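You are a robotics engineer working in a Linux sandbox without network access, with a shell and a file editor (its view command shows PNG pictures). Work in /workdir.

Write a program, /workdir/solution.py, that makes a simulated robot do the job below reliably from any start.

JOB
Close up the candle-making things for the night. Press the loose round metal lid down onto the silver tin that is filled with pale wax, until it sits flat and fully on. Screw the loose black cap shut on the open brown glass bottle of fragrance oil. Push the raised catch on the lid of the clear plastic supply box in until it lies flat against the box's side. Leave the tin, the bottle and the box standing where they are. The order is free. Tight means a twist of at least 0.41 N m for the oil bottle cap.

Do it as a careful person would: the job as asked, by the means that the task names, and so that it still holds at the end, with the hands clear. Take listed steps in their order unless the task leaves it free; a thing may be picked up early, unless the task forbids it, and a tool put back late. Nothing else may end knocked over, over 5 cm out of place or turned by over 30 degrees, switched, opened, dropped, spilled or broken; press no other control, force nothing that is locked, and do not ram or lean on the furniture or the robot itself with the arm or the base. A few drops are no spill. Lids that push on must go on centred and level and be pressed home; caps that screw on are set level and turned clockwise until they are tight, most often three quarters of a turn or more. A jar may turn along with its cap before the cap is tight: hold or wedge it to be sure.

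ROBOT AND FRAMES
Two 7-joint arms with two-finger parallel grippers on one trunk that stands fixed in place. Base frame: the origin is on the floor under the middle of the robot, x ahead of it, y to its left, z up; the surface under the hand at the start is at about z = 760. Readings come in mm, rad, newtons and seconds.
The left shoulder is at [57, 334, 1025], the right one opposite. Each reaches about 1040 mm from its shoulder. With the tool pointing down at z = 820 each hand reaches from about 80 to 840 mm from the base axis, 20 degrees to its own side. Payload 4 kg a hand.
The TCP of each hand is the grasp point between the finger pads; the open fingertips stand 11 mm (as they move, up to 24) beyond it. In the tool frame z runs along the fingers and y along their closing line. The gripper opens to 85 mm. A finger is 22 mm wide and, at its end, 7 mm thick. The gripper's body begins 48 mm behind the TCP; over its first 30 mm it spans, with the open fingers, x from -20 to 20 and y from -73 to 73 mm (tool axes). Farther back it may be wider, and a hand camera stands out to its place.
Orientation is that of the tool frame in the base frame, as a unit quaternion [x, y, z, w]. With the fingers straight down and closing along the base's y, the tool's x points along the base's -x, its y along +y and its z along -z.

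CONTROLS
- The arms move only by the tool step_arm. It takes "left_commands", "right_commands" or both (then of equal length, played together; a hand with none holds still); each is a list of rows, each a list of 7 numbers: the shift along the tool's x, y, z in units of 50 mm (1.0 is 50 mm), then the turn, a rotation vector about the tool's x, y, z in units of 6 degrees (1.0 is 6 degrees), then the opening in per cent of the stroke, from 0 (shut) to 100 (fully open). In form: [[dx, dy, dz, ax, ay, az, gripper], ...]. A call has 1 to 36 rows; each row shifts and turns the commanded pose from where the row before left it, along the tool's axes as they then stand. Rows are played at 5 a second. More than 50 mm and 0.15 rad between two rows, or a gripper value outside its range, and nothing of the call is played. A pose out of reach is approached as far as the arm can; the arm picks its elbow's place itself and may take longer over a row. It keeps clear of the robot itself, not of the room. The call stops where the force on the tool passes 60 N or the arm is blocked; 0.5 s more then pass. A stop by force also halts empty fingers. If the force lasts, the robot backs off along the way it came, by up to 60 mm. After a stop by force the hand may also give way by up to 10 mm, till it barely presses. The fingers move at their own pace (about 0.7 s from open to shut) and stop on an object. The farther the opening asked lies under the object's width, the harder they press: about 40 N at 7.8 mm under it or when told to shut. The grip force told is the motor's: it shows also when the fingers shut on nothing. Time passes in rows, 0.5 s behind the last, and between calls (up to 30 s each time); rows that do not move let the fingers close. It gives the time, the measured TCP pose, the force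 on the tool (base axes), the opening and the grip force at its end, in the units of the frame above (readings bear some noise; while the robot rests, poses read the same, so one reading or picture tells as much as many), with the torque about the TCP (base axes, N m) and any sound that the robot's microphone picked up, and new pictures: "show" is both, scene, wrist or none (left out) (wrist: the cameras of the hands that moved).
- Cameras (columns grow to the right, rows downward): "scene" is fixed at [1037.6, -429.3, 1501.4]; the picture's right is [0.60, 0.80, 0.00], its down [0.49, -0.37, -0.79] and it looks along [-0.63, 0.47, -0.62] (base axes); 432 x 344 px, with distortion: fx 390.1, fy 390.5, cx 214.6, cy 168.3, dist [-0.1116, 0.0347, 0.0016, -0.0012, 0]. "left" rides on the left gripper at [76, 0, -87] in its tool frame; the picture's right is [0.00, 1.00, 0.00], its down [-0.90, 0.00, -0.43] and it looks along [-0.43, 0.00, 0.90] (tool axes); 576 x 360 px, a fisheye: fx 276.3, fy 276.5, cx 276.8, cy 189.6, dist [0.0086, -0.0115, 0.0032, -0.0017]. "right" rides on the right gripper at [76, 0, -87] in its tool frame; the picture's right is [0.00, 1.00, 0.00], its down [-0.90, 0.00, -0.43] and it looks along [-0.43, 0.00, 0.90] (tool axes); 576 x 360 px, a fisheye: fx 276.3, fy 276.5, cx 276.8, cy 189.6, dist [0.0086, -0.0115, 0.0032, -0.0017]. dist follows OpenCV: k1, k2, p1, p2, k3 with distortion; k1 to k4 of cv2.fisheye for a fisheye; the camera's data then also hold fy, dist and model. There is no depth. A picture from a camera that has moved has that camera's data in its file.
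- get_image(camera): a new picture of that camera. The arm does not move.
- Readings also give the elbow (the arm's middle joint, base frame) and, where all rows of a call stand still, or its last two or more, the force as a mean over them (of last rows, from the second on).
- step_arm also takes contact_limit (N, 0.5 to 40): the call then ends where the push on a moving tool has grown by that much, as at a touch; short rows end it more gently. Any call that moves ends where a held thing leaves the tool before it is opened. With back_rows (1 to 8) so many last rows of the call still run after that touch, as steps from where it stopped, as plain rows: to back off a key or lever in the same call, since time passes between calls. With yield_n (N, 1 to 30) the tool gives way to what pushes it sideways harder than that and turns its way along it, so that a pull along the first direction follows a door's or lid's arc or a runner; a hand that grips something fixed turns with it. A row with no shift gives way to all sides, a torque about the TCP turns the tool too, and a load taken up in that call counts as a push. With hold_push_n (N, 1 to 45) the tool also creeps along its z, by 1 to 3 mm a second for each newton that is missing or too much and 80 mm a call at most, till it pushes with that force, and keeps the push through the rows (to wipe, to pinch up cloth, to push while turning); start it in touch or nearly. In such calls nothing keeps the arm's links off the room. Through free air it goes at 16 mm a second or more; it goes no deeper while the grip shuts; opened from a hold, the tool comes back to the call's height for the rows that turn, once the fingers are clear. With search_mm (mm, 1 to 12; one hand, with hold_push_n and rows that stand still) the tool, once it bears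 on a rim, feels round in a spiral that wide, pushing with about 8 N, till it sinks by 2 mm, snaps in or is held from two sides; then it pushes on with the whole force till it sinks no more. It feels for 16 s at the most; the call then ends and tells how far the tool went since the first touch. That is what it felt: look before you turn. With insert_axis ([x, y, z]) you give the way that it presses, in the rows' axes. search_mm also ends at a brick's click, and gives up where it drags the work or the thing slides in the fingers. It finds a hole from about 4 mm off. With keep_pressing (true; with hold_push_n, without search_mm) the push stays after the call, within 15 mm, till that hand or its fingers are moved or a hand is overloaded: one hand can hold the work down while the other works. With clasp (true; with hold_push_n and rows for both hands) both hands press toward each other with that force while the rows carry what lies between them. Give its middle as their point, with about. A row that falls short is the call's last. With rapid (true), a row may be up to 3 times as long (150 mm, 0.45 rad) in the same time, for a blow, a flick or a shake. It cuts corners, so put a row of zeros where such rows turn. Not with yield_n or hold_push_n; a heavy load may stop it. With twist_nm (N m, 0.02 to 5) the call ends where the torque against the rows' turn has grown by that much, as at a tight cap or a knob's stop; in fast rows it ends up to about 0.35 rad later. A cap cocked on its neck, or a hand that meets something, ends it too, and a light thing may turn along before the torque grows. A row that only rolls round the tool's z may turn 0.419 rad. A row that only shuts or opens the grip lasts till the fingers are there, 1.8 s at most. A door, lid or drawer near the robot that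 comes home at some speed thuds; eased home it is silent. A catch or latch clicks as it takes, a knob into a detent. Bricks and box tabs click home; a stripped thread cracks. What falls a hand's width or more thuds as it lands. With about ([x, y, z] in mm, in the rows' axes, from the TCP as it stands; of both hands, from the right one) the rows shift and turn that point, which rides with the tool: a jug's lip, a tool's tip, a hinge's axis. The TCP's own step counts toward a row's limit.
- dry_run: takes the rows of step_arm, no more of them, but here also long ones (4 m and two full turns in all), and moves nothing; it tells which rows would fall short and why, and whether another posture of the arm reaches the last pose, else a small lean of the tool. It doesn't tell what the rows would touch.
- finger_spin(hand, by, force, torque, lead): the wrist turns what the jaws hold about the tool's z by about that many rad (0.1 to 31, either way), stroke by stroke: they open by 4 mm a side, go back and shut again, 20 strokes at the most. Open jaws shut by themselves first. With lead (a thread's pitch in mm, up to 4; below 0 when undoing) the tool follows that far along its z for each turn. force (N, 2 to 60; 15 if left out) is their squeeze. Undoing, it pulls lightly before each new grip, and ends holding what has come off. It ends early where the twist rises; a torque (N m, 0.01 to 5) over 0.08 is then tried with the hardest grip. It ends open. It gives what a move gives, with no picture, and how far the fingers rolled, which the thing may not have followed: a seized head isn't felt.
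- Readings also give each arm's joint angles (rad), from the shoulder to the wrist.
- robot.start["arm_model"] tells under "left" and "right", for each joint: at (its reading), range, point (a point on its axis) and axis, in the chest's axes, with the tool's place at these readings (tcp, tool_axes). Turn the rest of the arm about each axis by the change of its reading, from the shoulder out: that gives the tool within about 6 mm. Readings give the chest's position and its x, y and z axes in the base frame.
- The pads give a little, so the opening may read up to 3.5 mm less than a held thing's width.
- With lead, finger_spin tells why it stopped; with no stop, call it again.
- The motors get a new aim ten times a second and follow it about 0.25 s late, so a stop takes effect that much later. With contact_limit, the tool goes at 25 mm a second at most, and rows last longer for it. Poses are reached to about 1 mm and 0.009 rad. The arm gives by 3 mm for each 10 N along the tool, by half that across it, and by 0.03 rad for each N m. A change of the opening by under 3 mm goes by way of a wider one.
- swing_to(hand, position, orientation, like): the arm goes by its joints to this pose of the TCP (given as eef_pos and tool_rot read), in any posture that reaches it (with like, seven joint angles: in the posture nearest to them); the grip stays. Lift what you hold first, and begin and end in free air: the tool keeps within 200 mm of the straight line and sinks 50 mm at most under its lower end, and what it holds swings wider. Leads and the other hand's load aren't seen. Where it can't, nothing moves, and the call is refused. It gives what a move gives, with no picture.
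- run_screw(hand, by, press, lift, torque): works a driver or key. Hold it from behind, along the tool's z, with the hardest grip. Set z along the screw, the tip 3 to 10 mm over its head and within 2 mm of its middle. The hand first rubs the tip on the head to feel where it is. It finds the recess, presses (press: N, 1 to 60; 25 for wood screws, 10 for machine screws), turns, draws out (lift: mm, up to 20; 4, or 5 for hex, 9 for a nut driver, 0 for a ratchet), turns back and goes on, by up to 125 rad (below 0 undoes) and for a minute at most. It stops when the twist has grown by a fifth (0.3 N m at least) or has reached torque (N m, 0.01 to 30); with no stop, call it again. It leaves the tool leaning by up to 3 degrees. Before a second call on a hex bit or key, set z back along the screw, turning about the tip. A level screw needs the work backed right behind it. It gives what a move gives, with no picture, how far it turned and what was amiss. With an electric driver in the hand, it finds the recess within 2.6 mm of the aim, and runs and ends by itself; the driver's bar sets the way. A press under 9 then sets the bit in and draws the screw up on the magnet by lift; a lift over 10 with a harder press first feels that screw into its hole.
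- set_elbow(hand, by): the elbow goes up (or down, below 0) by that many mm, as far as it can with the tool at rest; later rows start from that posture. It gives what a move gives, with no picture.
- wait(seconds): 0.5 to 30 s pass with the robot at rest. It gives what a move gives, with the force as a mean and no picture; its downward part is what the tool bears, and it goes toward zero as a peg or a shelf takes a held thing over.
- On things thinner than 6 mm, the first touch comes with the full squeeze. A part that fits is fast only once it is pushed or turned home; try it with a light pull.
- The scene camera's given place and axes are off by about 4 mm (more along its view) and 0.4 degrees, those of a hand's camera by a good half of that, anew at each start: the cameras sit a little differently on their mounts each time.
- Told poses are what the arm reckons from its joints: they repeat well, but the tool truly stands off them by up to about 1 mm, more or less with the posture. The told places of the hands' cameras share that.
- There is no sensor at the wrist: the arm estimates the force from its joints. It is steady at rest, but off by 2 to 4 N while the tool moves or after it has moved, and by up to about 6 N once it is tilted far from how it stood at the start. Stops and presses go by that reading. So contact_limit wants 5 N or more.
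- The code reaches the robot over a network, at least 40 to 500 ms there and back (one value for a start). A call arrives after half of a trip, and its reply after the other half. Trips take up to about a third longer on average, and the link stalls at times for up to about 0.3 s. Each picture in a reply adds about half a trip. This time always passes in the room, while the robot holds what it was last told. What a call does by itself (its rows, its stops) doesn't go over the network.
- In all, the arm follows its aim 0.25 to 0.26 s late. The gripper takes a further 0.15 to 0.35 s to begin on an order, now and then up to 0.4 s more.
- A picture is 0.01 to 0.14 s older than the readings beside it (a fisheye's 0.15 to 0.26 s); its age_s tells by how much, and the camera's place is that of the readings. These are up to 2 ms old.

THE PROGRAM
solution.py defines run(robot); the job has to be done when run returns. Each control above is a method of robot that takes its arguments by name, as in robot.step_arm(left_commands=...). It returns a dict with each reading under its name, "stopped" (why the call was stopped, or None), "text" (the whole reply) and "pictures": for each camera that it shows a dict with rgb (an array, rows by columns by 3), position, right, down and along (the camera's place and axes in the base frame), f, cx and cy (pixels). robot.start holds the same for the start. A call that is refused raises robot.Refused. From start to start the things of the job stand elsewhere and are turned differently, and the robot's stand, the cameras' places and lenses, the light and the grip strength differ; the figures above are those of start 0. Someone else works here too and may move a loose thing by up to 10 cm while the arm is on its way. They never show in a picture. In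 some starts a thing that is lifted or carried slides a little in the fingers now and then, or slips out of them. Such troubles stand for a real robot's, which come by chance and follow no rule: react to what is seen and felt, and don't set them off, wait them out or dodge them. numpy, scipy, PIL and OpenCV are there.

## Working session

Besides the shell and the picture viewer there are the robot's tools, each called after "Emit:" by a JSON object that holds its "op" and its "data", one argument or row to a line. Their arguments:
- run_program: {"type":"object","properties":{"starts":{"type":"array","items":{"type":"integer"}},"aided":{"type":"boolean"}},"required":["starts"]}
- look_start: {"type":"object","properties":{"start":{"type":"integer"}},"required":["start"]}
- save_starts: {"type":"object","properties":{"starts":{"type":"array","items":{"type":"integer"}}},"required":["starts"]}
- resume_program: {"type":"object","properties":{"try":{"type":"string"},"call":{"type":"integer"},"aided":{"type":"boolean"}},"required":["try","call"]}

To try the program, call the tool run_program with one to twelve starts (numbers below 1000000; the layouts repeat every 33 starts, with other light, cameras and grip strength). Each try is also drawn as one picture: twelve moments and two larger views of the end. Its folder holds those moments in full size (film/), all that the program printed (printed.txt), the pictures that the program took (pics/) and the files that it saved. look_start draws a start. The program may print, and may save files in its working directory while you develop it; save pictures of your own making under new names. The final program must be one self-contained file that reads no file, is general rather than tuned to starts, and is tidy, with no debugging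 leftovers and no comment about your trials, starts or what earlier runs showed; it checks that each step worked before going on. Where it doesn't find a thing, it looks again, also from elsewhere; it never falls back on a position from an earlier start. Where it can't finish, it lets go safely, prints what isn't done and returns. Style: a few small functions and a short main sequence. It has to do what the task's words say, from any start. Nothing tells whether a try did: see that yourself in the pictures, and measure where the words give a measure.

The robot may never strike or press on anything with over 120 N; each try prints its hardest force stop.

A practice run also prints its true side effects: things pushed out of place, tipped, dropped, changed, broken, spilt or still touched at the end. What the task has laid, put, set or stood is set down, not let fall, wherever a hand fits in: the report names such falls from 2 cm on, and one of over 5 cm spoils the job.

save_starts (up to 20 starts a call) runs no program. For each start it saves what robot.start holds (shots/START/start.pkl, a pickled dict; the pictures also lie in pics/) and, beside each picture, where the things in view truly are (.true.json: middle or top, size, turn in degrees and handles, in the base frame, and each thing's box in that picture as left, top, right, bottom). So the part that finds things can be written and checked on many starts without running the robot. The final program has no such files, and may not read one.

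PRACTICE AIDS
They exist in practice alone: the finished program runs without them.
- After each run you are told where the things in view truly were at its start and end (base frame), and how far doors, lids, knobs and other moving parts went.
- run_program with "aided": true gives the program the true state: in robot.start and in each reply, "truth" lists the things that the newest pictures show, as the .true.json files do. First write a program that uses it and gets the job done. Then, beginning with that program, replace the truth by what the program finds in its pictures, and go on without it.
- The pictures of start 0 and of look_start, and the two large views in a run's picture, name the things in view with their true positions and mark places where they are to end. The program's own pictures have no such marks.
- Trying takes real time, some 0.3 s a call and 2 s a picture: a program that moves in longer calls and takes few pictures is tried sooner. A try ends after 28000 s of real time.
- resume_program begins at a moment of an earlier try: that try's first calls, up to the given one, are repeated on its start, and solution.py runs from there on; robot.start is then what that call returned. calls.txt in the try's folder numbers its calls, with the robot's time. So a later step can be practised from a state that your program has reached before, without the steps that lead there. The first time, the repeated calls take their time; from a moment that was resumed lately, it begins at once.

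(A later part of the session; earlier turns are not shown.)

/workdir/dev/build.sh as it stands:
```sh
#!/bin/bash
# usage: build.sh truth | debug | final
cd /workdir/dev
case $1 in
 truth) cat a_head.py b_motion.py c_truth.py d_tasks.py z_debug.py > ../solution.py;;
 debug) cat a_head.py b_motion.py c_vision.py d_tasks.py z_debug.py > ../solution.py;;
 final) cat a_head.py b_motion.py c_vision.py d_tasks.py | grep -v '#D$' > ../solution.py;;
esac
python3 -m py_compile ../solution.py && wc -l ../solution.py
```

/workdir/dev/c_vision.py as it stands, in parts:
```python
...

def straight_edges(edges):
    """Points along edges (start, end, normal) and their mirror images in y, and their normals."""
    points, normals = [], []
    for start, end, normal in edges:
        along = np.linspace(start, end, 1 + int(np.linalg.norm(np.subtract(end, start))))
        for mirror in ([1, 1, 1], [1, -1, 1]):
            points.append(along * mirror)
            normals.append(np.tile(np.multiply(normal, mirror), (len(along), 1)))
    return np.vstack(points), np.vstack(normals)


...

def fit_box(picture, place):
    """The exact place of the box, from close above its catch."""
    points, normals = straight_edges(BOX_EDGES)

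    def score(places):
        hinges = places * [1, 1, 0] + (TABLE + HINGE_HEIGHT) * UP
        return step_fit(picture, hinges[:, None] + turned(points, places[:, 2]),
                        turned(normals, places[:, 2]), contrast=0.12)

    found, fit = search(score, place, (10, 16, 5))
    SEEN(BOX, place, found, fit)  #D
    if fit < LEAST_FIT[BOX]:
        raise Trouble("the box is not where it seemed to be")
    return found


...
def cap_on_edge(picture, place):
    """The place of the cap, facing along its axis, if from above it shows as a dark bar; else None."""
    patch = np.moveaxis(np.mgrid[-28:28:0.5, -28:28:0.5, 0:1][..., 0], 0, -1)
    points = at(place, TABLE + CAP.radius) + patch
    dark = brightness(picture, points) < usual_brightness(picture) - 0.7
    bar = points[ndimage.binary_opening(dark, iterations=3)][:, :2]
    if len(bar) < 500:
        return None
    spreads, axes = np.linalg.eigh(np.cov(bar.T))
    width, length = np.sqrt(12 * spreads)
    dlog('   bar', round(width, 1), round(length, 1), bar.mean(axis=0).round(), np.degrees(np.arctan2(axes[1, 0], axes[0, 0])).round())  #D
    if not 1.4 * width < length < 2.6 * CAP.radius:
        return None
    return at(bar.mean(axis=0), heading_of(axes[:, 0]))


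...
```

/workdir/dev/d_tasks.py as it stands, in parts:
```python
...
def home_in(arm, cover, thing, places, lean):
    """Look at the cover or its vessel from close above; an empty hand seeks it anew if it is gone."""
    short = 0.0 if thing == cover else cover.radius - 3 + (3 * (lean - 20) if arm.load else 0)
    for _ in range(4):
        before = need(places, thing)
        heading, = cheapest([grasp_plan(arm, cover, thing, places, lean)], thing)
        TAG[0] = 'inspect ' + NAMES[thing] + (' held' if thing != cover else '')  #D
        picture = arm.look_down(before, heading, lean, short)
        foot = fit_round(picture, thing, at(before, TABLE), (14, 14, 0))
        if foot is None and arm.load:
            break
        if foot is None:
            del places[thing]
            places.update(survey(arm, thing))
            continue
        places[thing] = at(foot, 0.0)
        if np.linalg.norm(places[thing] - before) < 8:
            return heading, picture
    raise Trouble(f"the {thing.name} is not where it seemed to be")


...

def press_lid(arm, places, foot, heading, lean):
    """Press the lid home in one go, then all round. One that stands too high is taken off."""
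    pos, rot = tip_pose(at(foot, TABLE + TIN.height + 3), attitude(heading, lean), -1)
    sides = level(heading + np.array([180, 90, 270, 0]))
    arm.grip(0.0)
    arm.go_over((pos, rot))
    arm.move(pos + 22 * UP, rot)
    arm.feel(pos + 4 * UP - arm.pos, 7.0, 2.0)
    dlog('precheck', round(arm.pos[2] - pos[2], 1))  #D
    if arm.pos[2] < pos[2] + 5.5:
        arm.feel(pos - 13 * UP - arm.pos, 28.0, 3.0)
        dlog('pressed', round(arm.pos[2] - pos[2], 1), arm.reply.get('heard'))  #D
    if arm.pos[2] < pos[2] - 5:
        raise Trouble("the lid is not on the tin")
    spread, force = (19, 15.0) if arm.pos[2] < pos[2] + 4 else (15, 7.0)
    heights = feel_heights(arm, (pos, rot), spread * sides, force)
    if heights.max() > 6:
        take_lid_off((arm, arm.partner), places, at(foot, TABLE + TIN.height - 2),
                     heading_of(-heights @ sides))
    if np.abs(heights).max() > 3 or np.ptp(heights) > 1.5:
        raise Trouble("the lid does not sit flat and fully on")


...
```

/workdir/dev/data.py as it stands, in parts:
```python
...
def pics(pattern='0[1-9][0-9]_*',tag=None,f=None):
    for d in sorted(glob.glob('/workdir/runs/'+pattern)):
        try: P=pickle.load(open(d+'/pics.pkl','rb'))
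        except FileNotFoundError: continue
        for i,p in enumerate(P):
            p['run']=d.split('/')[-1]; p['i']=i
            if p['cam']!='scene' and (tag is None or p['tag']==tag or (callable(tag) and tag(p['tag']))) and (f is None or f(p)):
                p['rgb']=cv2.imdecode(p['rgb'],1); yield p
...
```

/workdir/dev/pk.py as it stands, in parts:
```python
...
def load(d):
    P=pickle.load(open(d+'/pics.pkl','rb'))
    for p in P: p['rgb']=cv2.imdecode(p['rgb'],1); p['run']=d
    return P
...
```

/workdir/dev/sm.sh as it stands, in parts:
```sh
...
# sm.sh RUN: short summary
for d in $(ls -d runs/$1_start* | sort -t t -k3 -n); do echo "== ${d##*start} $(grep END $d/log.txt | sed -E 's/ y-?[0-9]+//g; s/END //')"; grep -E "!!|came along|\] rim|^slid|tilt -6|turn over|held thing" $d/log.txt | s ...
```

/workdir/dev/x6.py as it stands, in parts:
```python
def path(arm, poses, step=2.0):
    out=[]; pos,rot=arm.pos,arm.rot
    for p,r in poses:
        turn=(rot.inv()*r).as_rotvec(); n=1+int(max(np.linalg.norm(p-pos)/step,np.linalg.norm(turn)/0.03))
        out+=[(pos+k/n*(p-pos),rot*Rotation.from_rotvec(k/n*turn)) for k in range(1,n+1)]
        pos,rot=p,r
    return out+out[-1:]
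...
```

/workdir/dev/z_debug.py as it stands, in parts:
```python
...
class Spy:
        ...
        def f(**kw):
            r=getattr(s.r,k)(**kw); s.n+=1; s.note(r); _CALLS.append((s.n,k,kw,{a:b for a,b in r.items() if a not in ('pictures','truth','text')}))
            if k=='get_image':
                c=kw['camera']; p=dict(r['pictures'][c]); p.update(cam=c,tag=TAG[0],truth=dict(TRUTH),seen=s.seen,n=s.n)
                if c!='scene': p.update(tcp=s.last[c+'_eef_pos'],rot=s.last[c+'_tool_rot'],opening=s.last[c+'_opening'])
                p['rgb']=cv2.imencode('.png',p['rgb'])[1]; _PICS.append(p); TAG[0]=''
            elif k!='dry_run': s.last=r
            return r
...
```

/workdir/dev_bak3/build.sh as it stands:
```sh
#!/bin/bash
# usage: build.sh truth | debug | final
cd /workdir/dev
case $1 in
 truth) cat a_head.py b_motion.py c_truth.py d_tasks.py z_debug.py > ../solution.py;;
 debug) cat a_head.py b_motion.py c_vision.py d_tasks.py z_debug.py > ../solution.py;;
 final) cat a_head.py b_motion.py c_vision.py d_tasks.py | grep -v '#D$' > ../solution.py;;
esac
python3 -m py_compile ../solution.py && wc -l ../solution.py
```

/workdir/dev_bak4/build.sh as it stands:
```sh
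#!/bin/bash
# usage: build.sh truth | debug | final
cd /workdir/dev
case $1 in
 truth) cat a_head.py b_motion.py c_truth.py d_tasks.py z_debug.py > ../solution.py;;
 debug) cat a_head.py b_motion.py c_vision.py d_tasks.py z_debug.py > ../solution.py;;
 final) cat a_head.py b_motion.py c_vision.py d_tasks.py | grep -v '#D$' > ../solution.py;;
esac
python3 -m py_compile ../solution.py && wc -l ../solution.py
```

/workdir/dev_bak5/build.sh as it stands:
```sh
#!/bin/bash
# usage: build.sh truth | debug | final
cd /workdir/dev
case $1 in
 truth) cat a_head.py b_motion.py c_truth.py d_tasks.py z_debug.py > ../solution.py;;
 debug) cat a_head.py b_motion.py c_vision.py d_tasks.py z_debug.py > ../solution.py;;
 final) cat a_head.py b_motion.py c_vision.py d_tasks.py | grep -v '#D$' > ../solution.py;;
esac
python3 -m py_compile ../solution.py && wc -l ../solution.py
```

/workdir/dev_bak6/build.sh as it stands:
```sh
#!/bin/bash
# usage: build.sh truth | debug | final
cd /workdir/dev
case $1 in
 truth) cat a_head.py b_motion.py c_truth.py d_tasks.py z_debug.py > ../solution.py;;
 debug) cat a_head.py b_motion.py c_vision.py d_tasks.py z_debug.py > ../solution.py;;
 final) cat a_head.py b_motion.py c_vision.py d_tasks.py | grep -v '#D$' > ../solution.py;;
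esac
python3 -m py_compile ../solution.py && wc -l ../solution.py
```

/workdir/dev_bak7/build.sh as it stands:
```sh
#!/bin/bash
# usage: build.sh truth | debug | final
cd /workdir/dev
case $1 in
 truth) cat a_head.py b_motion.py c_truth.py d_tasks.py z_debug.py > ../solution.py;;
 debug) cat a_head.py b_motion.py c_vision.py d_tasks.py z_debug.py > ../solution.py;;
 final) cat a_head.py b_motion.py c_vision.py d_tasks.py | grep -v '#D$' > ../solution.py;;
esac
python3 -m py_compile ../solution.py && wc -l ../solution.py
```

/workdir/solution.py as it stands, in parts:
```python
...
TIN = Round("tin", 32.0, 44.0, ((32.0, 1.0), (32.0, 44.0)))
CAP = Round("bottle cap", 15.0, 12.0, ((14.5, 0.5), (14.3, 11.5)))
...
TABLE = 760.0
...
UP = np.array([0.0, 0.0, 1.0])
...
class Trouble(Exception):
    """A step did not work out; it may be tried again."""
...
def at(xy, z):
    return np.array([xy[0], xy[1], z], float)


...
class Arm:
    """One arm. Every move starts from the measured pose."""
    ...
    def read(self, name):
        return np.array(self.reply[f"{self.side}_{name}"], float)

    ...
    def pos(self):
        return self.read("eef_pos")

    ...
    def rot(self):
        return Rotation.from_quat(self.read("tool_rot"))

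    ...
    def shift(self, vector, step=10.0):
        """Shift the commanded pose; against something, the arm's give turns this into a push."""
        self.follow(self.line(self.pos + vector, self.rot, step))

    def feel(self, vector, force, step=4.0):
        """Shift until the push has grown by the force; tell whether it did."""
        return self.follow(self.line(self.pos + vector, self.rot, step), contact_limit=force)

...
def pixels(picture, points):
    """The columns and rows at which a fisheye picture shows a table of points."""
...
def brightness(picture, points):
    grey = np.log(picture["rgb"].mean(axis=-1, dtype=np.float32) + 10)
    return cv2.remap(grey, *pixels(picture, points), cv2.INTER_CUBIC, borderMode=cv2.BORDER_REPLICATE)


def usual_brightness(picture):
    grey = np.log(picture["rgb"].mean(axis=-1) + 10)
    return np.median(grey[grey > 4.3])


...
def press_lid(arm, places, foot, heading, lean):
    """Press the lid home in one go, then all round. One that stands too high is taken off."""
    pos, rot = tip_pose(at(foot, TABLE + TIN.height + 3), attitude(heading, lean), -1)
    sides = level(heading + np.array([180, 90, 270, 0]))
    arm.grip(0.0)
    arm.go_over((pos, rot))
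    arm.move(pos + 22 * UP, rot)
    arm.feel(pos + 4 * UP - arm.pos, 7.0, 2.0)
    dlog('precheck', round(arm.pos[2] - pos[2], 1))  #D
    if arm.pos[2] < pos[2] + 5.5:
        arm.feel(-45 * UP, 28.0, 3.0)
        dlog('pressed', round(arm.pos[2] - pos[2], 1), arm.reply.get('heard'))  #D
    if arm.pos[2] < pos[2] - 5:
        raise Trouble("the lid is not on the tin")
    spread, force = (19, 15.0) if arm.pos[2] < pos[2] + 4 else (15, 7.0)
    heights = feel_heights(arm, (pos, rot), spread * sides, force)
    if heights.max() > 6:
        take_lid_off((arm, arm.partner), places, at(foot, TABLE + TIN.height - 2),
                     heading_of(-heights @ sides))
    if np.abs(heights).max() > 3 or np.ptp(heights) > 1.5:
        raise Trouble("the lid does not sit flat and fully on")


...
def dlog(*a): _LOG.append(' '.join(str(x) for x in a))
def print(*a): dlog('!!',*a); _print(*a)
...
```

```bash
cd /workdir/dev; python3 - <<'EOF'
p='d_tasks.py'; s=open(p).read()
def rep(a,b):
    global s
    assert s.count(a)==1,a
    s=s.replace(a,b)
rep("arm.feel(pos - 13 * UP - arm.pos, 28.0, 3.0)","arm.feel(-45 * UP, 28.0, 3.0)")
rep('''def press_lid(arm, places, foot, heading, lean):
    """Press the lid home in one go, then all round. One that stands too high is taken off."""
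''','''def press_lid(arm, places, foot, heading, lean, just_put_on):
    """Press the lid home in one go, then all round. One that stands too high is taken off.

    Unless it has just been put on, a light touch first tells that there is a lid and not bare wax.
    """
''')
rep("arm.feel(pos + 4 * UP - arm.pos, 7.0, 2.0)","arm.feel(pos + (4 if just_put_on else -9) * UP - arm.pos, 7.0, 2.0)")
rep("    if arm.pos[2] < pos[2] + 5.5:\n","    if -3 < arm.pos[2] - pos[2] < 5.5:\n")
rep("    if arm.pos[2] < pos[2] - 5:\n","    if arm.pos[2] < pos[2] - 3:\n")
rep("press_lid(arm, places, foot, heading, lean)\n","press_lid(arm, places, foot, heading, lean, loose)\n")
open(p,'w').write(s)
EOF
cd ..; cat runs/05*_start*/log.txt | grep -E "^pressed" | awk '{print $2}' | sort -n | tr '\n' ' '; bash dev/build.sh debug; cat dev/x15.py >> solution.py
```

```text
-40.7 -15.7 -15.6 -15.6 -15.6 -15.4 -9.3 -8.7 -4.8 -0.5 -0.4 -0.4 -0.2 -0.0 0.1 0.1 0.1 0.3 1250 ../solution.py
```

Emit:
{"op": "run_program", "data": {
  "starts": [149,150],
  "aided": true
}}

```text
start 149: the program ran to its end; ended at 534 s after 289 calls; force stops 0; side effects: none; picture: runs/059_start149/film.png
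truly, at the start (base frame, mm): lavender tin candle middle [776.0, 194.0, 782.0], turned 174.0 degrees; fragrance oil bottle middle [722.0, 57.0, 800.0], turned -97.0 degrees; supply box catch middle [648.0, -220.0, 813.0], turned to 80.0 degrees (shut 0.0, open 80.0); tin lid middle [630.0, 200.0, 766.0], turned -90.0 degrees; dye bottle middle [687.0, -200.0, 805.0], turned -178.0 degrees; dye bottle cap middle [687.0, -217.0, 805.0], turned -178.0 degrees; oil bottle cap middle [630.0, 30.0, 766.0], turned -90.0 degrees; long tealight wick middle [688.0, -148.0, 810.0], turned -90.0 degrees; supply box lid middle [719.0, -220.0, 829.0], turned to -0.0 degrees (shut 0.0, open 115.0); dye bottle middle [688.0, -272.0, 805.0], turned -176.0 degrees; dye bottle cap middle [689.0, -289.0, 805.0], turned -176.0 degrees; dye bottle middle [677.0, -216.0, 774.0], turned -178.0 degrees; dye bottle cap middle [684.0, -172.0, 774.0], turned 172.0 degrees; dye bottle cap middle [677.0, -233.0, 774.0], turned -178.0 degrees; dye bottle middle [687.0, -155.0, 774.0], turned 172.0 degrees; dye bottle middle [729.0, -181.0, 805.0], turned 12.0 degrees
truly, at the end (base frame, mm): lavender tin candle middle [787.0, 193.0, 782.0], turned 176.0 degrees; fragrance oil bottle middle [722.0, 57.0, 800.0], turned -97.0 degrees; supply box catch middle [648.0, -220.0, 813.0], turned to 80.0 degrees (shut 0.0, open 80.0); dye bottle cap middle [689.0, -289.0, 805.0], turned -176.0 degrees; dye bottle middle [688.0, -272.0, 805.0], turned -176.0 degrees; dye bottle cap middle [687.0, -217.0, 805.0], turned -178.0 degrees; dye bottle cap middle [680.0, -294.0, 774.0], turned 3.0 degrees; dye bottle middle [679.0, -277.0, 774.0], turned 3.0 degrees; supply box lid middle [719.0, -220.0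, 829.0], turned to -0.0 degrees (shut 0.0, open 115.0); dye bottle middle [687.0, -200.0, 805.0], turned -178.0 degrees; dye bottle cap middle [677.0, -233.0, 774.0], turned -178.0 degrees; long tealight wick middle [722.0, -260.0, 810.0], turned -90.0 degrees; dye bottle middle [677.0, -216.0, 774.0], turned -178.0 degrees; dye bottle cap middle [707.0, -298.0, 774.0], turned 2.0 degrees; dye bottle middle [707.0, -281.0, 774.0], turned 2.0 degrees; lift-out tray middle [720.0, -220.0, 804.0], turned -90.0 degrees
truly, parts that move: supply box catch turns from 0 (shut) to 80 (open) degrees: 80 at the start, 80 to 80 on the way, 80 at the end; supply box lid turns from 0 (shut) to 115 (open) degrees: -0 at the start, -0 to -0 on the way, -0 at the end
the lid lay tilted at the tin

start 150: the program ran to its end; ended at 251 s after 120 calls; force stops 0; side effects: none; picture: runs/059_start150/film.png
truly, at the start (base frame, mm): lavender tin candle middle [619.0, 248.0, 782.0], turned -110.0 degrees; fragrance oil bottle middle [607.0, 74.0, 800.0], turned 124.0 degrees; supply box catch middle [648.0, -270.0, 813.0], turned to 80.0 degrees (shut 0.0, open 80.0); tin lid middle [630.0, 150.0, 766.0], turned -90.0 degrees; dye bottle middle [687.0, -249.0, 805.0], turned -178.0 degrees; dye bottle cap middle [687.0, -267.0, 805.0], turned -178.0 degrees; long tealight wick middle [688.0, -198.0, 810.0], turned -90.0 degrees; oil bottle cap middle [630.0, -20.0, 766.0], turned -90.0 degrees; supply box lid middle [719.0, -270.0, 829.0], turned to -0.0 degrees (shut 0.0, open 115.0); dye bottle middle [688.0, -321.0, 805.0], turned -176.0 degrees; dye bottle cap middle [689.0, -339.0, 805.0], turned -176.0 degrees; dye bottle middle [677.0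, -265.0, 774.0], turned -178.0 degrees; dye bottle cap middle [684.0, -222.0, 774.0], turned 172.0 degrees; dye bottle cap middle [677.0, -283.0, 774.0], turned -178.0 degrees; dye bottle middle [687.0, -205.0, 774.0], turned 172.0 degrees; dye bottle middle [729.0, -231.0, 805.0], turned 12.0 degrees
truly, at the end (base frame, mm): lavender tin candle middle [619.0, 248.0, 782.0], turned -110.0 degrees; fragrance oil bottle middle [610.0, 66.0, 800.0], turned 123.0 degrees; supply box catch middle [648.0, -270.0, 813.0], turned to 80.0 degrees (shut 0.0, open 80.0); dye bottle middle [688.0, -321.0, 805.0], turned -176.0 degrees; dye bottle cap middle [689.0, -339.0, 805.0], turned -176.0 degrees; dye bottle cap middle [687.0, -267.0, 805.0], turned -178.0 degrees; dye bottle middle [687.0, -249.0, 805.0], turned -178.0 degrees; supply box lid middle [719.0, -270.0, 829.0], turned to -0.0 degrees (shut 0.0, open 115.0); dye bottle middle [679.0, -326.0, 774.0], turned 3.0 degrees; dye bottle cap middle [680.0, -344.0, 774.0], turned 3.0 degrees; dye bottle cap middle [677.0, -283.0, 774.0], turned -178.0 degrees; dye bottle middle [677.0, -265.0, 774.0], turned -178.0 degrees; tin lid middle [600.0, 160.0, 766.0], turned 177.0 degrees; long tealight wick middle [688.0, -198.0, 810.0], turned -90.0 degrees; long tealight wick middle [722.0, -310.0, 810.0], turned -90.0 degrees; lift-out tray middle [720.0, -270.0, 804.0], turned -90.0 degrees
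truly, parts that move: supply box catch turns from 0 (shut) to 80 (open) degrees: 80 at the start, 80 to 80 on the way, 80 at the end; supply box lid turns from 0 (shut) to 115 (open) degrees: -0 at the start, -0 to -0 on the way, -0 at the end
the fingers met something on the way down to the tin lid
the fingers met something on the way down to the tin lid
the fingers met something on the way down to the tin lid
the fingers met something on the way down to the tin lid
the fingers met something on the way down to the tin lid
the fingers met something on the way down to the tin lid
the lid lay tilted at the tin
```

```bash
cd /workdir; for s in 149 150; do echo == $s; grep -E "RES|!!|precheck|pressed|heights|take off|leaning|END|lid by|fit tin lid 360" runs/059_start$s/log.txt | sed -E 's/; (cap|bottle|catch) \[.*//' | cut -c1-150; done
```

```text
== 149
RES (0, 3, 0, -9) off 11 dir -105 z 807.0 tilt 20 tin [776.0, 194.0, 782.0] 0
   leaning 0.05 -174.0
   [64] fit tin lid 360 0.44 moved [0.  0.9 0. ] err [ 0.5  2.4 -5. ]
precheck 8.5
[81] heights 7.0 [8.3 9.6 3.2 8.7]  
[88] take off -105 55 w 70.3  lid [773, 184, 809] y-89 t23; candle [776, 195, 782] y175 t0
!! the lid lay tilted at the tin
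RES     -> off 147 dir 179 z 766.0 tilt 0 tin [776.0, 195.0, 782.0] 0
RES (0, 2, 0, 0) off 2 dir 90 z 806.0 tilt 11 tin [776.0, 195.0, 782.0] 0
   leaning 0.0 0.0
   [149] fit tin lid 360 0.49 moved [-2.8 -2.   0. ] err [-0.8  0.5 -4. ]
precheck 1.3
pressed 1.3 None
[168] heights 15.0 [1.  1.2 1.2 1.3]  lid [779, 194, 802] y-157 t0; candle [779, 194, 782] y175 t0
RES closed
RES     -> off 0 dir 0 z 802.0 tilt 0 tin [779.0, 194.0, 782.0] 0
   leaning 0.0 0.0
   [206] fit tin lid 360 0.43 moved [ 0.2 -1.2  0. ] err [-0.8  1.3  0. ]
precheck 1.2
pressed 1.2 None
[225] heights 15.0 [1.  1.3 1.  1.3]  lid [781, 194, 802] y-157 t0; candle [781, 194, 782] y176 t0
RES closed
RES     -> off 0 dir 0 z 802.0 tilt 0 tin [781.0, 194.0, 782.0] 0
   leaning 0.01 98.0
   [263] fit tin lid 360 0.50 moved [-0.6 -2.2  0. ] err [-0.6  0.3  0. ]
precheck 1.2
pressed 1.1 None
[282] heights 15.0 [1.1 1.1 1.2 1. ]  lid [787, 193, 802] y-157 t0; candle [787, 193, 782] y176 t0
RES closed
RES     -> off 0 dir 0 z 802.0 tilt 0 tin [787.0, 193.0, 782.0] 0
RES stuck
END lid [787, 193, 802] y-157 t0; candle [787, 193, 782] y176 t0
== 150
!! the fingers met something on the way down to the tin lid
!! the fingers met something on the way down to the tin lid
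!! the fingers met something on the way down to the tin lid
!! the fingers met something on the way down to the tin lid
!! the fingers met something on the way down to the tin lid
!! the fingers met something on the way down to the tin lid
RES (0, 14, 0, 12) off 34 dir 88 z 792.0 tilt 56 tin [619.0, 248.0, 782.0] 0
   leaning 0.69 90.0
[110] take off 90 90 w 69.5  lid [618, 282, 794] y-60 t56; candle [619, 248, 782] y-110 t0
!! the lid lay tilted at the tin
RES     -> off 90 dir -102 z 766.0 tilt 0 tin [619.0, 248.0, 782.0] 0
END lid [600, 160, 766] y177 t0; candle [619, 248, 782] y-110 t0
```

```bash
cd /workdir; grep -E "heard" runs/059_start149/log.txt | head; cat dev/x16.py | head -40; cat dev/pk.py; bash dev/build.sh debug; cat > dev/wax.py <<'EOF'
exec(open('/workdir/solution.py').read())
import glob,pickle,os
rows=[];ims={0:[],1:[]}
for d in sorted(glob.glob('/workdir/runs/0[45]*_start*')):
    if int(os.path.basename(d)[:3])<44: continue
    try: P=pickle.load(open(d+'/pics.pkl','rb'))
    except Exception: continue
    done=set()
    for p in P:
        if p['tag'] not in ('inspect tin lid on','inspect lavender tin candle held','inspect lavender tin candle'): continue
        T=p['truth']; 
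        if not T or 'lavender tin candle' not in p['seen']: continue
        c=np.array(T['lavender tin candle']['centre']); l=T.get('tin lid')
        on=int(l is not None and 'tin lid' in p['seen'] and np.linalg.norm(np.array(l['centre'])[:2]-c[:2])<15 and l['centre'][2]<815)
        if np.linalg.norm(p['position'][:2]-c[:2])>45 or on in done: continue
        done.add(on)
        q=dict(p,rgb=cv2.imdecode(p['rgb'],1))
        g=np.moveaxis(np.mgrid[-50:50:1.,-50:50:1.,0:1][...,0],0,-1); pts=at(c,804)+g
        im=cv2.remap(q['rgb'],*pixels(q,pts),cv2.INTER_CUBIC); r=np.hypot(g[...,0],g[...,1])
        b=brightness(q,pts)-usual_brightness(q)
        lg=np.log(im.astype(float)+10); warm=lg[...,0]-lg[...,2]
        rows.append((on,np.median(b[r<22]),b[(r<22)&(r>8)].std(),np.median(warm[r<22])-np.median(warm[r>42]),b[r<7].min()-np.median(b[r<12])))
        ims[on].append(im)
rows=np.array(rows)
for on in (0,1):
    R=rows[rows[:,0]==on]; _print(on,len(R)); _print(np.percentile(R[:,1:],[0,5,50,95,100],axis=0).round(2))
from PIL import Image
S=np.vstack([np.hstack(ims[on][k*12:k*12+12]) for on in (0,1) for k in range(3)]); Image.fromarray(S).save('/workdir/dev/v.png')
EOF
python3 dev/wax.py
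```

```text
   >> [154] heard: snap

def run(robot):
    arm=Arm(robot,'left'); arm.asked_opening=0.
    def row(dz):
        v=arm.rot.inv().apply(dz*UP)/50
        arm.reply=robot.step_arm(left_commands=[[*v.tolist(),0,0,0,0]]+[[0,0,0,0,0,0,0]]*2)
        _print(f"{arm.pos[2]}/{arm.read('ft_force')[2]}",arm.reply.get('heard') or '',end=' ')
    arm.move(at(arm.pos,836.0),step=5.0)
    for k in range(14): row(-0.5)
    _print('|')
    for k in range(16): row(-1.0)
    _print('|')
    for k in range(12): row(2.0)
    l={t['name']:t for t in robot.get_image(camera='left')['truth']}.get('tin lid'); _print(l)
import pickle,glob,sys,cv2,numpy as np
sys.path.insert(0,'/workdir/dev')
from show import tile
def load(d):
    P=pickle.load(open(d+'/pics.pkl','rb'))
    for p in P: p['rgb']=cv2.imdecode(p['rgb'],1); p['run']=d
    return P
def sheet(ims,labels,n=3,out='dev/v.png',scale=1.):
    o=[]
    for im,l in zip(ims,labels):
        im=np.ascontiguousarray(im[...,::-1]) if im.ndim==3 else cv2.cvtColor(im,cv2.COLOR_GRAY2BGR)
        if scale!=1: im=cv2.resize(im,None,fx=scale,fy=scale,interpolation=cv2.INTER_AREA if scale<1 else cv2.INTER_CUBIC)
        cv2.putText(im,l,(3,14),0,0.45,(0,0,255),1); o.append(im)
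    cv2.imwrite(out,tile(o,min(n,len(o))))
if __name__=='__main__':
    P=load('runs/'+sys.argv[1])
    if len(sys.argv)==2:
        for i,p in enumerate(P): print(i,p['n'],p['cam'],p['tag'])
    else:
        idx=[int(i) for i in sys.argv[2].split(',')]
        sheet([P[i]['rgb'] for i in idx],[f"{i} {P[i]['tag']}" for i in idx],int(sys.argv[3]) if len(sys.argv)>3 else 3)
1250 ../solution.py
0 29
[[-0.21  0.06 -0.05 -0.55]
 [-0.08  0.08 -0.   -0.41]
 [ 0.2   0.17  0.04 -0.22]
 [ 0.33  0.21  0.06 -0.14]
 [ 0.34  0.3   0.07 -0.08]]
1 38
[[-0.32  0.1  -0.05 -0.14]
 [-0.29  0.11 -0.05 -0.13]
 [ 0.03  0.13 -0.04 -0.1 ]
 [ 0.25  0.18  0.03 -0.06]
 [ 0.26  0.2   0.04 -0.05]]Traceback (most recent call last):
  File "/workdir/dev/wax.py", line 28, in <module>
    S=np.vstack([np.hstack(ims[on][k*12:k*12+12]) for on in (0,1) for k in range(3)]); Image.fromarray(S).save('/workdir/dev/v.png')
    return _nx.concatenate(arrs, 0, dtype=dtype, casting=casting)
           ~~~~~~~~~~~~~~~^^^^^^^^^^^^^^^^^^^^^^^^^^^^^^^^^^^^^^^
ValueError: all the input array dimensions except for the concatenation axis must match exactly, but along dimension 1, the array at index 0 has size 1200 and the array at index 2 has size 500
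```

```bash
cd /workdir; python3 - <<'EOF'
s=open('dev/wax.py').read()
s=s.replace("ims[on].append(im)","im=im.copy(); cv2.putText(im,f'{rows[-1][3]:.2f} {rows[-1][4]:.2f}',(2,10),0,0.35,(255,0,0),1); ims[on].append(im)")
s=s.replace("np.hstack(ims[on][k*12:k*12+12])","np.hstack((ims[on]+[np.zeros((100,100,3),np.uint8)]*40)[k*13:k*13+13])")
open('dev/wax.py','w').write(s)
EOF
python3 dev/wax.py >/dev/null
```

```text
(no output)
```

View /workdir/dev/v.png

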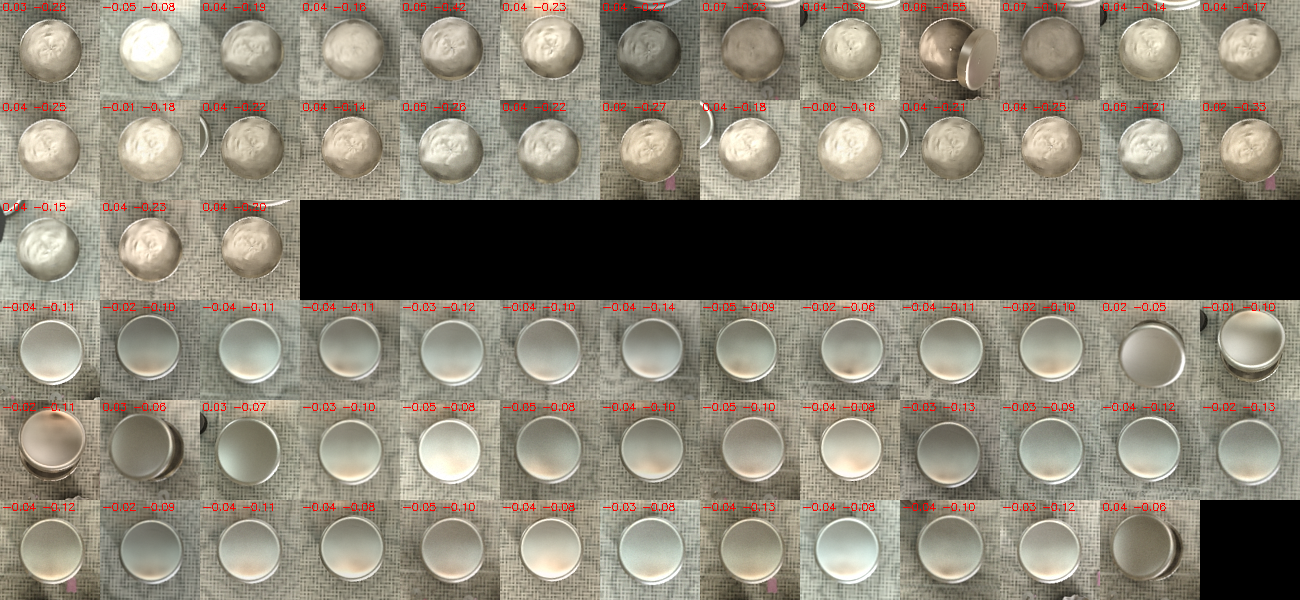

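```bash
cd /workdir; sed -n 148,170p runs/059_start149/calls.txt | tr '\n' ';'; python3 - <<'EOF'
import pickle,numpy as np
C=pickle.load(open('/workdir/runs/059_start149/calls.pkl','rb'))
for n,k,kw,r in C:
    if 150<=n<=158: print(n,k,{a:b for a,b in kw.items() if 'commands' not in a},r['left_eef_pos'] if 'left_eef_pos' in r else '',r.get('left_ft_force'),r.get('heard'),r.get('stopped'))
EOF
bash dev/build.sh debug; cat >> solution.py <<'EOF'

def run(robot):
    arm=Arm(robot,'left'); arm.asked_opening=0.
    def row(dz):
        v=arm.rot.inv().apply(dz*UP)/50
        arm.reply=robot.step_arm(left_commands=[[*v.tolist(),0,0,0,0]]+[[0,0,0,0,0,0,0]]*2)
        _print(f"{arm.pos[2]}/{arm.read('ft_force')[2]}",arm.reply.get('heard') or '',arm.reply['stopped'] or '',end=' ')
    for k in range(22):
        row(-2.0)
        if arm.read('ft_force')[2]>52 or arm.reply['stopped']: break
    _print('|')
    l={t['name']:t for t in robot.get_image(camera='left')['truth']}.get('tin lid'); _print(l)
    arm.shift(60*UP)
    l={t['name']:t for t in robot.get_image(camera='left')['truth']}.get('tin lid'); _print(l)
EOF
```

```text
148 270.5 s step_arm;149 270.8 s get_image;150 273.4 s step_arm;151 274.6 s step_arm;152 276.1 s step_arm;153 277.5 s step_arm;154 280.9 s step_arm;155 283.7 s step_arm;156 285.1 s step_arm;157 286.3 s step_arm;158 289.9 s step_arm;159 291.2 s step_arm;160 292.4 s step_arm;161 295.9 s step_arm;162 297.2 s step_arm;163 298.6 s step_arm;164 302.1 s step_arm;165 303.4 s step_arm;166 304.6 s step_arm;167 308.1 s step_arm;168 308.4 s get_image;169 310.1 s step_arm;170 312.1 s step_arm;150 step_arm {} [736.4, 207.5, 873.6] [-0.6, -1.5, -1.4] None None
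151 step_arm {} [736.8, 207.0, 886.1] [-0.3, -2.0, -2.3] None None
152 step_arm {} [780.2, 196.5, 884.9] [0.2, -0.5, -1.6] None None
153 step_arm {} [780.0, 196.8, 854.8] [-1.0, -1.9, -2.1] None None
154 step_arm {'contact_limit': 7.0} [780.0, 197.0, 833.8] [0.9, -1.0, -1.3] snap stopped in row 13 (left hand): the force on the tool changed by as much as was asked; the commanded pose now lies on the row's line, as far along as the tool got
155 step_arm {'contact_limit': 28.0} [780.9, 196.8, 833.8] [-0.9, -0.9, 1.5] None stopped in row 10 (left hand): the force on the tool changed by as much as was asked; the commanded pose now lies on the row's line, as far along as the tool got
156 step_arm {} [779.8, 196.8, 853.0] [-0.9, -1.2, -1.7] None None
157 step_arm {} [761.8, 199.9, 855.0] [-0.1, -2.3, -0.4] None None
158 step_arm {'contact_limit': 15.0} [762.2, 200.2, 833.5] [-1.5, -1.6, 1.6] None stopped in row 14 (left hand): the force on the tool changed by as much as was asked; the commanded pose now lies on the row's line, as far along as the tool got
1250 ../solution.py
```

Emit:
{"op": "resume_program", "data": {
  "try": "059_start149",
  "call": 154,
  "aided": true
}}

```text
start 149: the program ran to its end; ended at 313 s after 24 calls; force stops 0; side effects: none; picture: runs/060_start149/film.png
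truly, at the start (base frame, mm): lavender tin candle middle [776.0, 194.0, 782.0], turned 174.0 degrees; fragrance oil bottle middle [722.0, 57.0, 800.0], turned -97.0 degrees; supply box catch middle [648.0, -220.0, 813.0], turned to 80.0 degrees (shut 0.0, open 80.0); tin lid middle [630.0, 200.0, 766.0], turned -90.0 degrees; dye bottle middle [687.0, -200.0, 805.0], turned -178.0 degrees; dye bottle cap middle [687.0, -217.0, 805.0], turned -178.0 degrees; oil bottle cap middle [630.0, 30.0, 766.0], turned -90.0 degrees; long tealight wick middle [688.0, -148.0, 810.0], turned -90.0 degrees; supply box lid middle [719.0, -220.0, 829.0], turned to -0.0 degrees (shut 0.0, open 115.0); dye bottle middle [688.0, -272.0, 805.0], turned -176.0 degrees; dye bottle cap middle [689.0, -289.0, 805.0], turned -176.0 degrees; dye bottle middle [677.0, -216.0, 774.0], turned -178.0 degrees; dye bottle cap middle [684.0, -172.0, 774.0], turned 172.0 degrees; dye bottle cap middle [677.0, -233.0, 774.0], turned -178.0 degrees; dye bottle middle [687.0, -155.0, 774.0], turned 172.0 degrees; dye bottle middle [729.0, -181.0, 805.0], turned 12.0 degrees
truly, at the end (base frame, mm): lavender tin candle middle [782.0, 193.0, 782.0], turned 175.0 degrees; fragrance oil bottle middle [722.0, 57.0, 800.0], turned -97.0 degrees; supply box catch middle [648.0, -220.0, 813.0], turned to 80.0 degrees (shut 0.0, open 80.0); tin lid middle [782.0, 193.0, 802.0], turned -158.0 degrees; tabbed wick middle [845.0, 212.0, 790.0], turned -90.0 degrees; tabbed wick middle [836.0, 146.0, 790.0], turned -90.0 degrees; tabbed wick middle [872.0, 171.0, 790.0], turned -90.0 degrees; tabbed wick middle [882.0, 193.0, 790.0], turned -90.0 degrees; fluted tart mould middle [865.0, 270.0, 770.0],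 turned -90.0 degrees; wick centring bar middle [925.0, 140.0, 761.0], turned -85.0 degrees; fluted tart mould middle [865.0, 350.0, 770.0], turned -90.0 degrees; wick centring bar middle [955.0, 140.0, 761.0], turned -94.0 degrees; oil bottle cap middle [630.0, 30.0, 766.0], turned -90.0 degrees; gift box lid middle [1040.0, 140.0, 782.0], turned -86.0 degrees; kraft gift box middle [1040.0, 140.0, 773.0], turned -86.0 degrees; dye bottle cap middle [689.0, -289.0, 805.0], turned -176.0 degrees
truly, parts that move: supply box catch turns from 0 (shut) to 80 (open) degrees: 80 at the start, 80 to 80 on the way, 80 at the end; supply box lid turns from 0 (shut) to 115 (open) degrees: -0 at the start, -0 to -0 on the way, -0 at the end
833.7/0.5   833.6/3.2   833.5/5.9   833.4/8.0   833.4/10.4   833.3/12.7   833.3/15.0   833.2/17.4   833.2/19.9   833.1/20.9   833.1/22.4   833.0/24.4   833.2/26.3   833.2/28.9   833.2/31.4   833.0/33.8   832.9/36.1   833.2/38.4   833.2/40.5   833.0/42.5   833.8/2.3  stopped in row 3 (left hand): the arm was blocked; the commanded pose is now the measured one |
{'name': 'tin lid', 'centre': [782.0, 193.0, 802.0], 'size': [71.0, 71.0, 12.0], 'yaw': -158.0, 'tilt': 0, 'foot_top_z': [795.0, 808.0]}
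{'name': 'tin lid', 'centre': [782.0, 193.0, 802.0], 'size': [71.0, 71.0, 12.0], 'yaw': -158.0, 'tilt': 0, 'foot_top_z': [795.0, 808.0]}
```

```bash
cd /workdir; bash dev/build.sh debug; python3 - <<'EOF'
s=open('dev/wax.py').read()
a=s.index("        rows.append("); b=s.index("\n",a)
s=s[:a]+"""        f=[]
        for s1,s2,R in ((1,3,18),(1.5,3,18),(1.5,3,12),(2,4,15)):
            dg=ndimage.gaussian_filter(b,s1)-ndimage.gaussian_filter(b,s2); f.append(100*dg[r<R].std())
        rows.append((on,*f))"""+s[b:]
s=s.replace("[0,5,50,95,100]","[0,5,10,50,90,95,100]")
open('dev/wax.py','w').write(s)
EOF
python3 dev/wax.py
```

```text
1250 ../solution.py
0 29
[[1.04 0.74 0.55 0.68]
 [1.67 1.18 1.23 1.41]
 [1.9  1.36 1.35 1.52]
 [2.99 1.99 2.06 2.13]
 [3.49 2.37 2.59 2.65]
 [3.69 2.49 2.64 2.69]
 [7.91 5.78 5.32 6.76]]
1 38
[[0.27 0.16 0.14 0.14]
 [0.36 0.29 0.19 0.26]
 [0.46 0.35 0.25 0.44]
 [0.58 0.45 0.38 0.59]
 [1.06 0.85 0.5  0.78]
 [2.02 1.5  0.56 0.97]
 [5.48 3.83 0.76 1.93]]
```

```bash
cd /workdir/dev; python3 - <<'EOF'
p='d_tasks.py'; s=open(p).read()
def rep(a,b):
    global s
    assert s.count(a)==1,a
    s=s.replace(a,b)
rep('''def press_lid(arm, places, foot, heading, lean, just_put_on):
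    """Press the lid home in one go, then all round. One that stands too high is taken off.

    Unless it has just been put on, a light touch first tells that there is a lid and not bare wax.
    """
''','''def press_lid(arm, places, foot, heading, lean):
    """Press the lid home in one go, then all round. One that stands too high is taken off."""
''')
rep("arm.feel(pos + (4 if just_put_on else -9) * UP - arm.pos, 7.0, 2.0)","arm.feel(pos + 4 * UP - arm.pos, 7.0, 2.0)")
rep("    if -3 < arm.pos[2] - pos[2] < 5.5:\n","    if arm.pos[2] < pos[2] + 5.5:\n")
rep("press_lid(arm, places, foot, heading, lean, loose)\n","press_lid(arm, places, foot, heading, lean)\n")
rep('''    if foot is None:
        raise Trouble("the lid is not on the tin")
''','''    if foot is None or (not loose and shows_wax(picture, foot)):
        raise Trouble("the lid is not on the tin")
''')
open(p,'w').write(s)
p='c_vision.py'; s=open(p).read()
rep('''def fit_box(picture, place):''','''def shows_wax(picture, place):
    """Whether the top of the tin is mottled like wax, and not smooth like its lid."""
    top = brightness(picture, at(place, TABLE + TIN.height) + square(24, 1.0))
    mottle = ndimage.gaussian_filter(top, 1.5) - ndimage.gaussian_filter(top, 3.0)
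    dlog('   mottle', mottle[15:-15, 15:-15].std().round(4))  #D
    return mottle[15:-15, 15:-15].std() > 0.01


def fit_box(picture, place):''')
rep('''    patch = np.moveaxis(np.mgrid[-28:28:0.5, -28:28:0.5, 0:1][..., 0], 0, -1)
    points = at(place, TABLE + CAP.radius) + patch
''','''    points = at(place, TABLE + CAP.radius) + square(28, 0.5)
''')
rep('''def straight_edges(edges):''','''def square(half, step):
    """A level table of points around the origin."""
    return np.moveaxis(np.mgrid[-half:half:step, -half:half:step, 0:1][..., 0], 0, -1)


def straight_edges(edges):''')
open(p,'w').write(s)
EOF
bash build.sh final; cd ..; awk 'length>100{print FILENAME":"FNR": "length}' solution.py | wc -l; awk 'length>100{print FNR": "$0}' solution.py; python3 -m pyflakes solution.py 2>&1 | head
```

```text
1156 ../solution.py
25
26:              ((-16, 18.5, 0), (-5, 18.5, 0), (0, -1, 0)), ((-17.5, 0, 0), (-17.5, 17, 0), (1, 0, 0))]
187:         self.origins = {}           # for each cover, the pose at which it last took it off the table
316:         """A picture from the hand, with the camera's place put right by the sight of the fingers."""
345:     return cv2.remap(grey, *pixels(picture, points), cv2.INTER_CUBIC, borderMode=cv2.BORDER_REPLICATE)
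411:     return search(lambda errors: step_fit(picture, pos + points - rot.apply(errors)[:, None], normals),
433:     rings = brightness(picture, at(place, TABLE + TIN.height) + np.arange(39, 46)[:, None, None] * normals)
483:     """The place of the cap, facing along its axis, if from above it shows as a dark bar; else None."""
500:     return np.percentile(brightness(picture, points), 75, axis=1).max() < usual_brightness(picture) - 0.4
608:     """The cost and heading for holding the cover where it lies, or on and just short of its vessel."""
621:     return best_heading(arm, places[thing], poses, jaw_for(cover), obstacles(places, but=(cover, thing)))
632:     """Look at the cover or its vessel from close above; an empty hand seeks it anew if it is gone."""
665:     """The nearest heading at which the pads lie flat on two of the lid's or the tin's twelve facets."""
691:     """Grip the cover where it lies; with no heading given, as it suits the arm and the lid's facets."""
709:     if not (arm.holds and abs(arm.read("opening") - 2 * cover.radius) < 4 and -5 < slid < MOST_SLIDE):
714:     """A vessel's rim, the held cover's foot (tool frame), how far it has slid, the hand's attitude."""
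787:     """If the cap stands on its edge, topple it with the shut fingertips, best toward that heading."""
797:         options.append((pose_cost(arm, pose, 0.0, around) - 30 * push @ level(way), arm, pose, push))
825:         if cost < np.inf and arm.reaches([(pos + z * UP, rot) for pos, rot in poses for z in (100, 0, 100)]):
887:     """Grip a tilted lid across its slope, so that the tin stays free, and take it back to the table."""
892:             options.append((pose_cost(arm, pose, OPEN, around) + 30 * abs(level(turn)[1]), arm, pose))
910:         take_lid_off((arm, arm.partner), places, at(places[TIN], TABLE + 27) + 37 * level(side), side)
995:                 costs = np.add(turn_costs, [clash(apart, lean) for apart in holder.outward * (turns - hold)])
996:                 strokes = np.lib.stride_tricks.sliding_window_view(costs, 1 + sweep // 5).max(axis=1)
1085:     spot = at(places[BOX], TABLE + BOX.height) + turned(np.array([[75, 60 * holder.outward, 0]]), places[BOX][2])[0]
1089:         cost, heading = best_heading(holder, spot, lambda h: [tip_pose(spot, attitude(h, lean), -1)],
python3.13: No module named pyflakes
```

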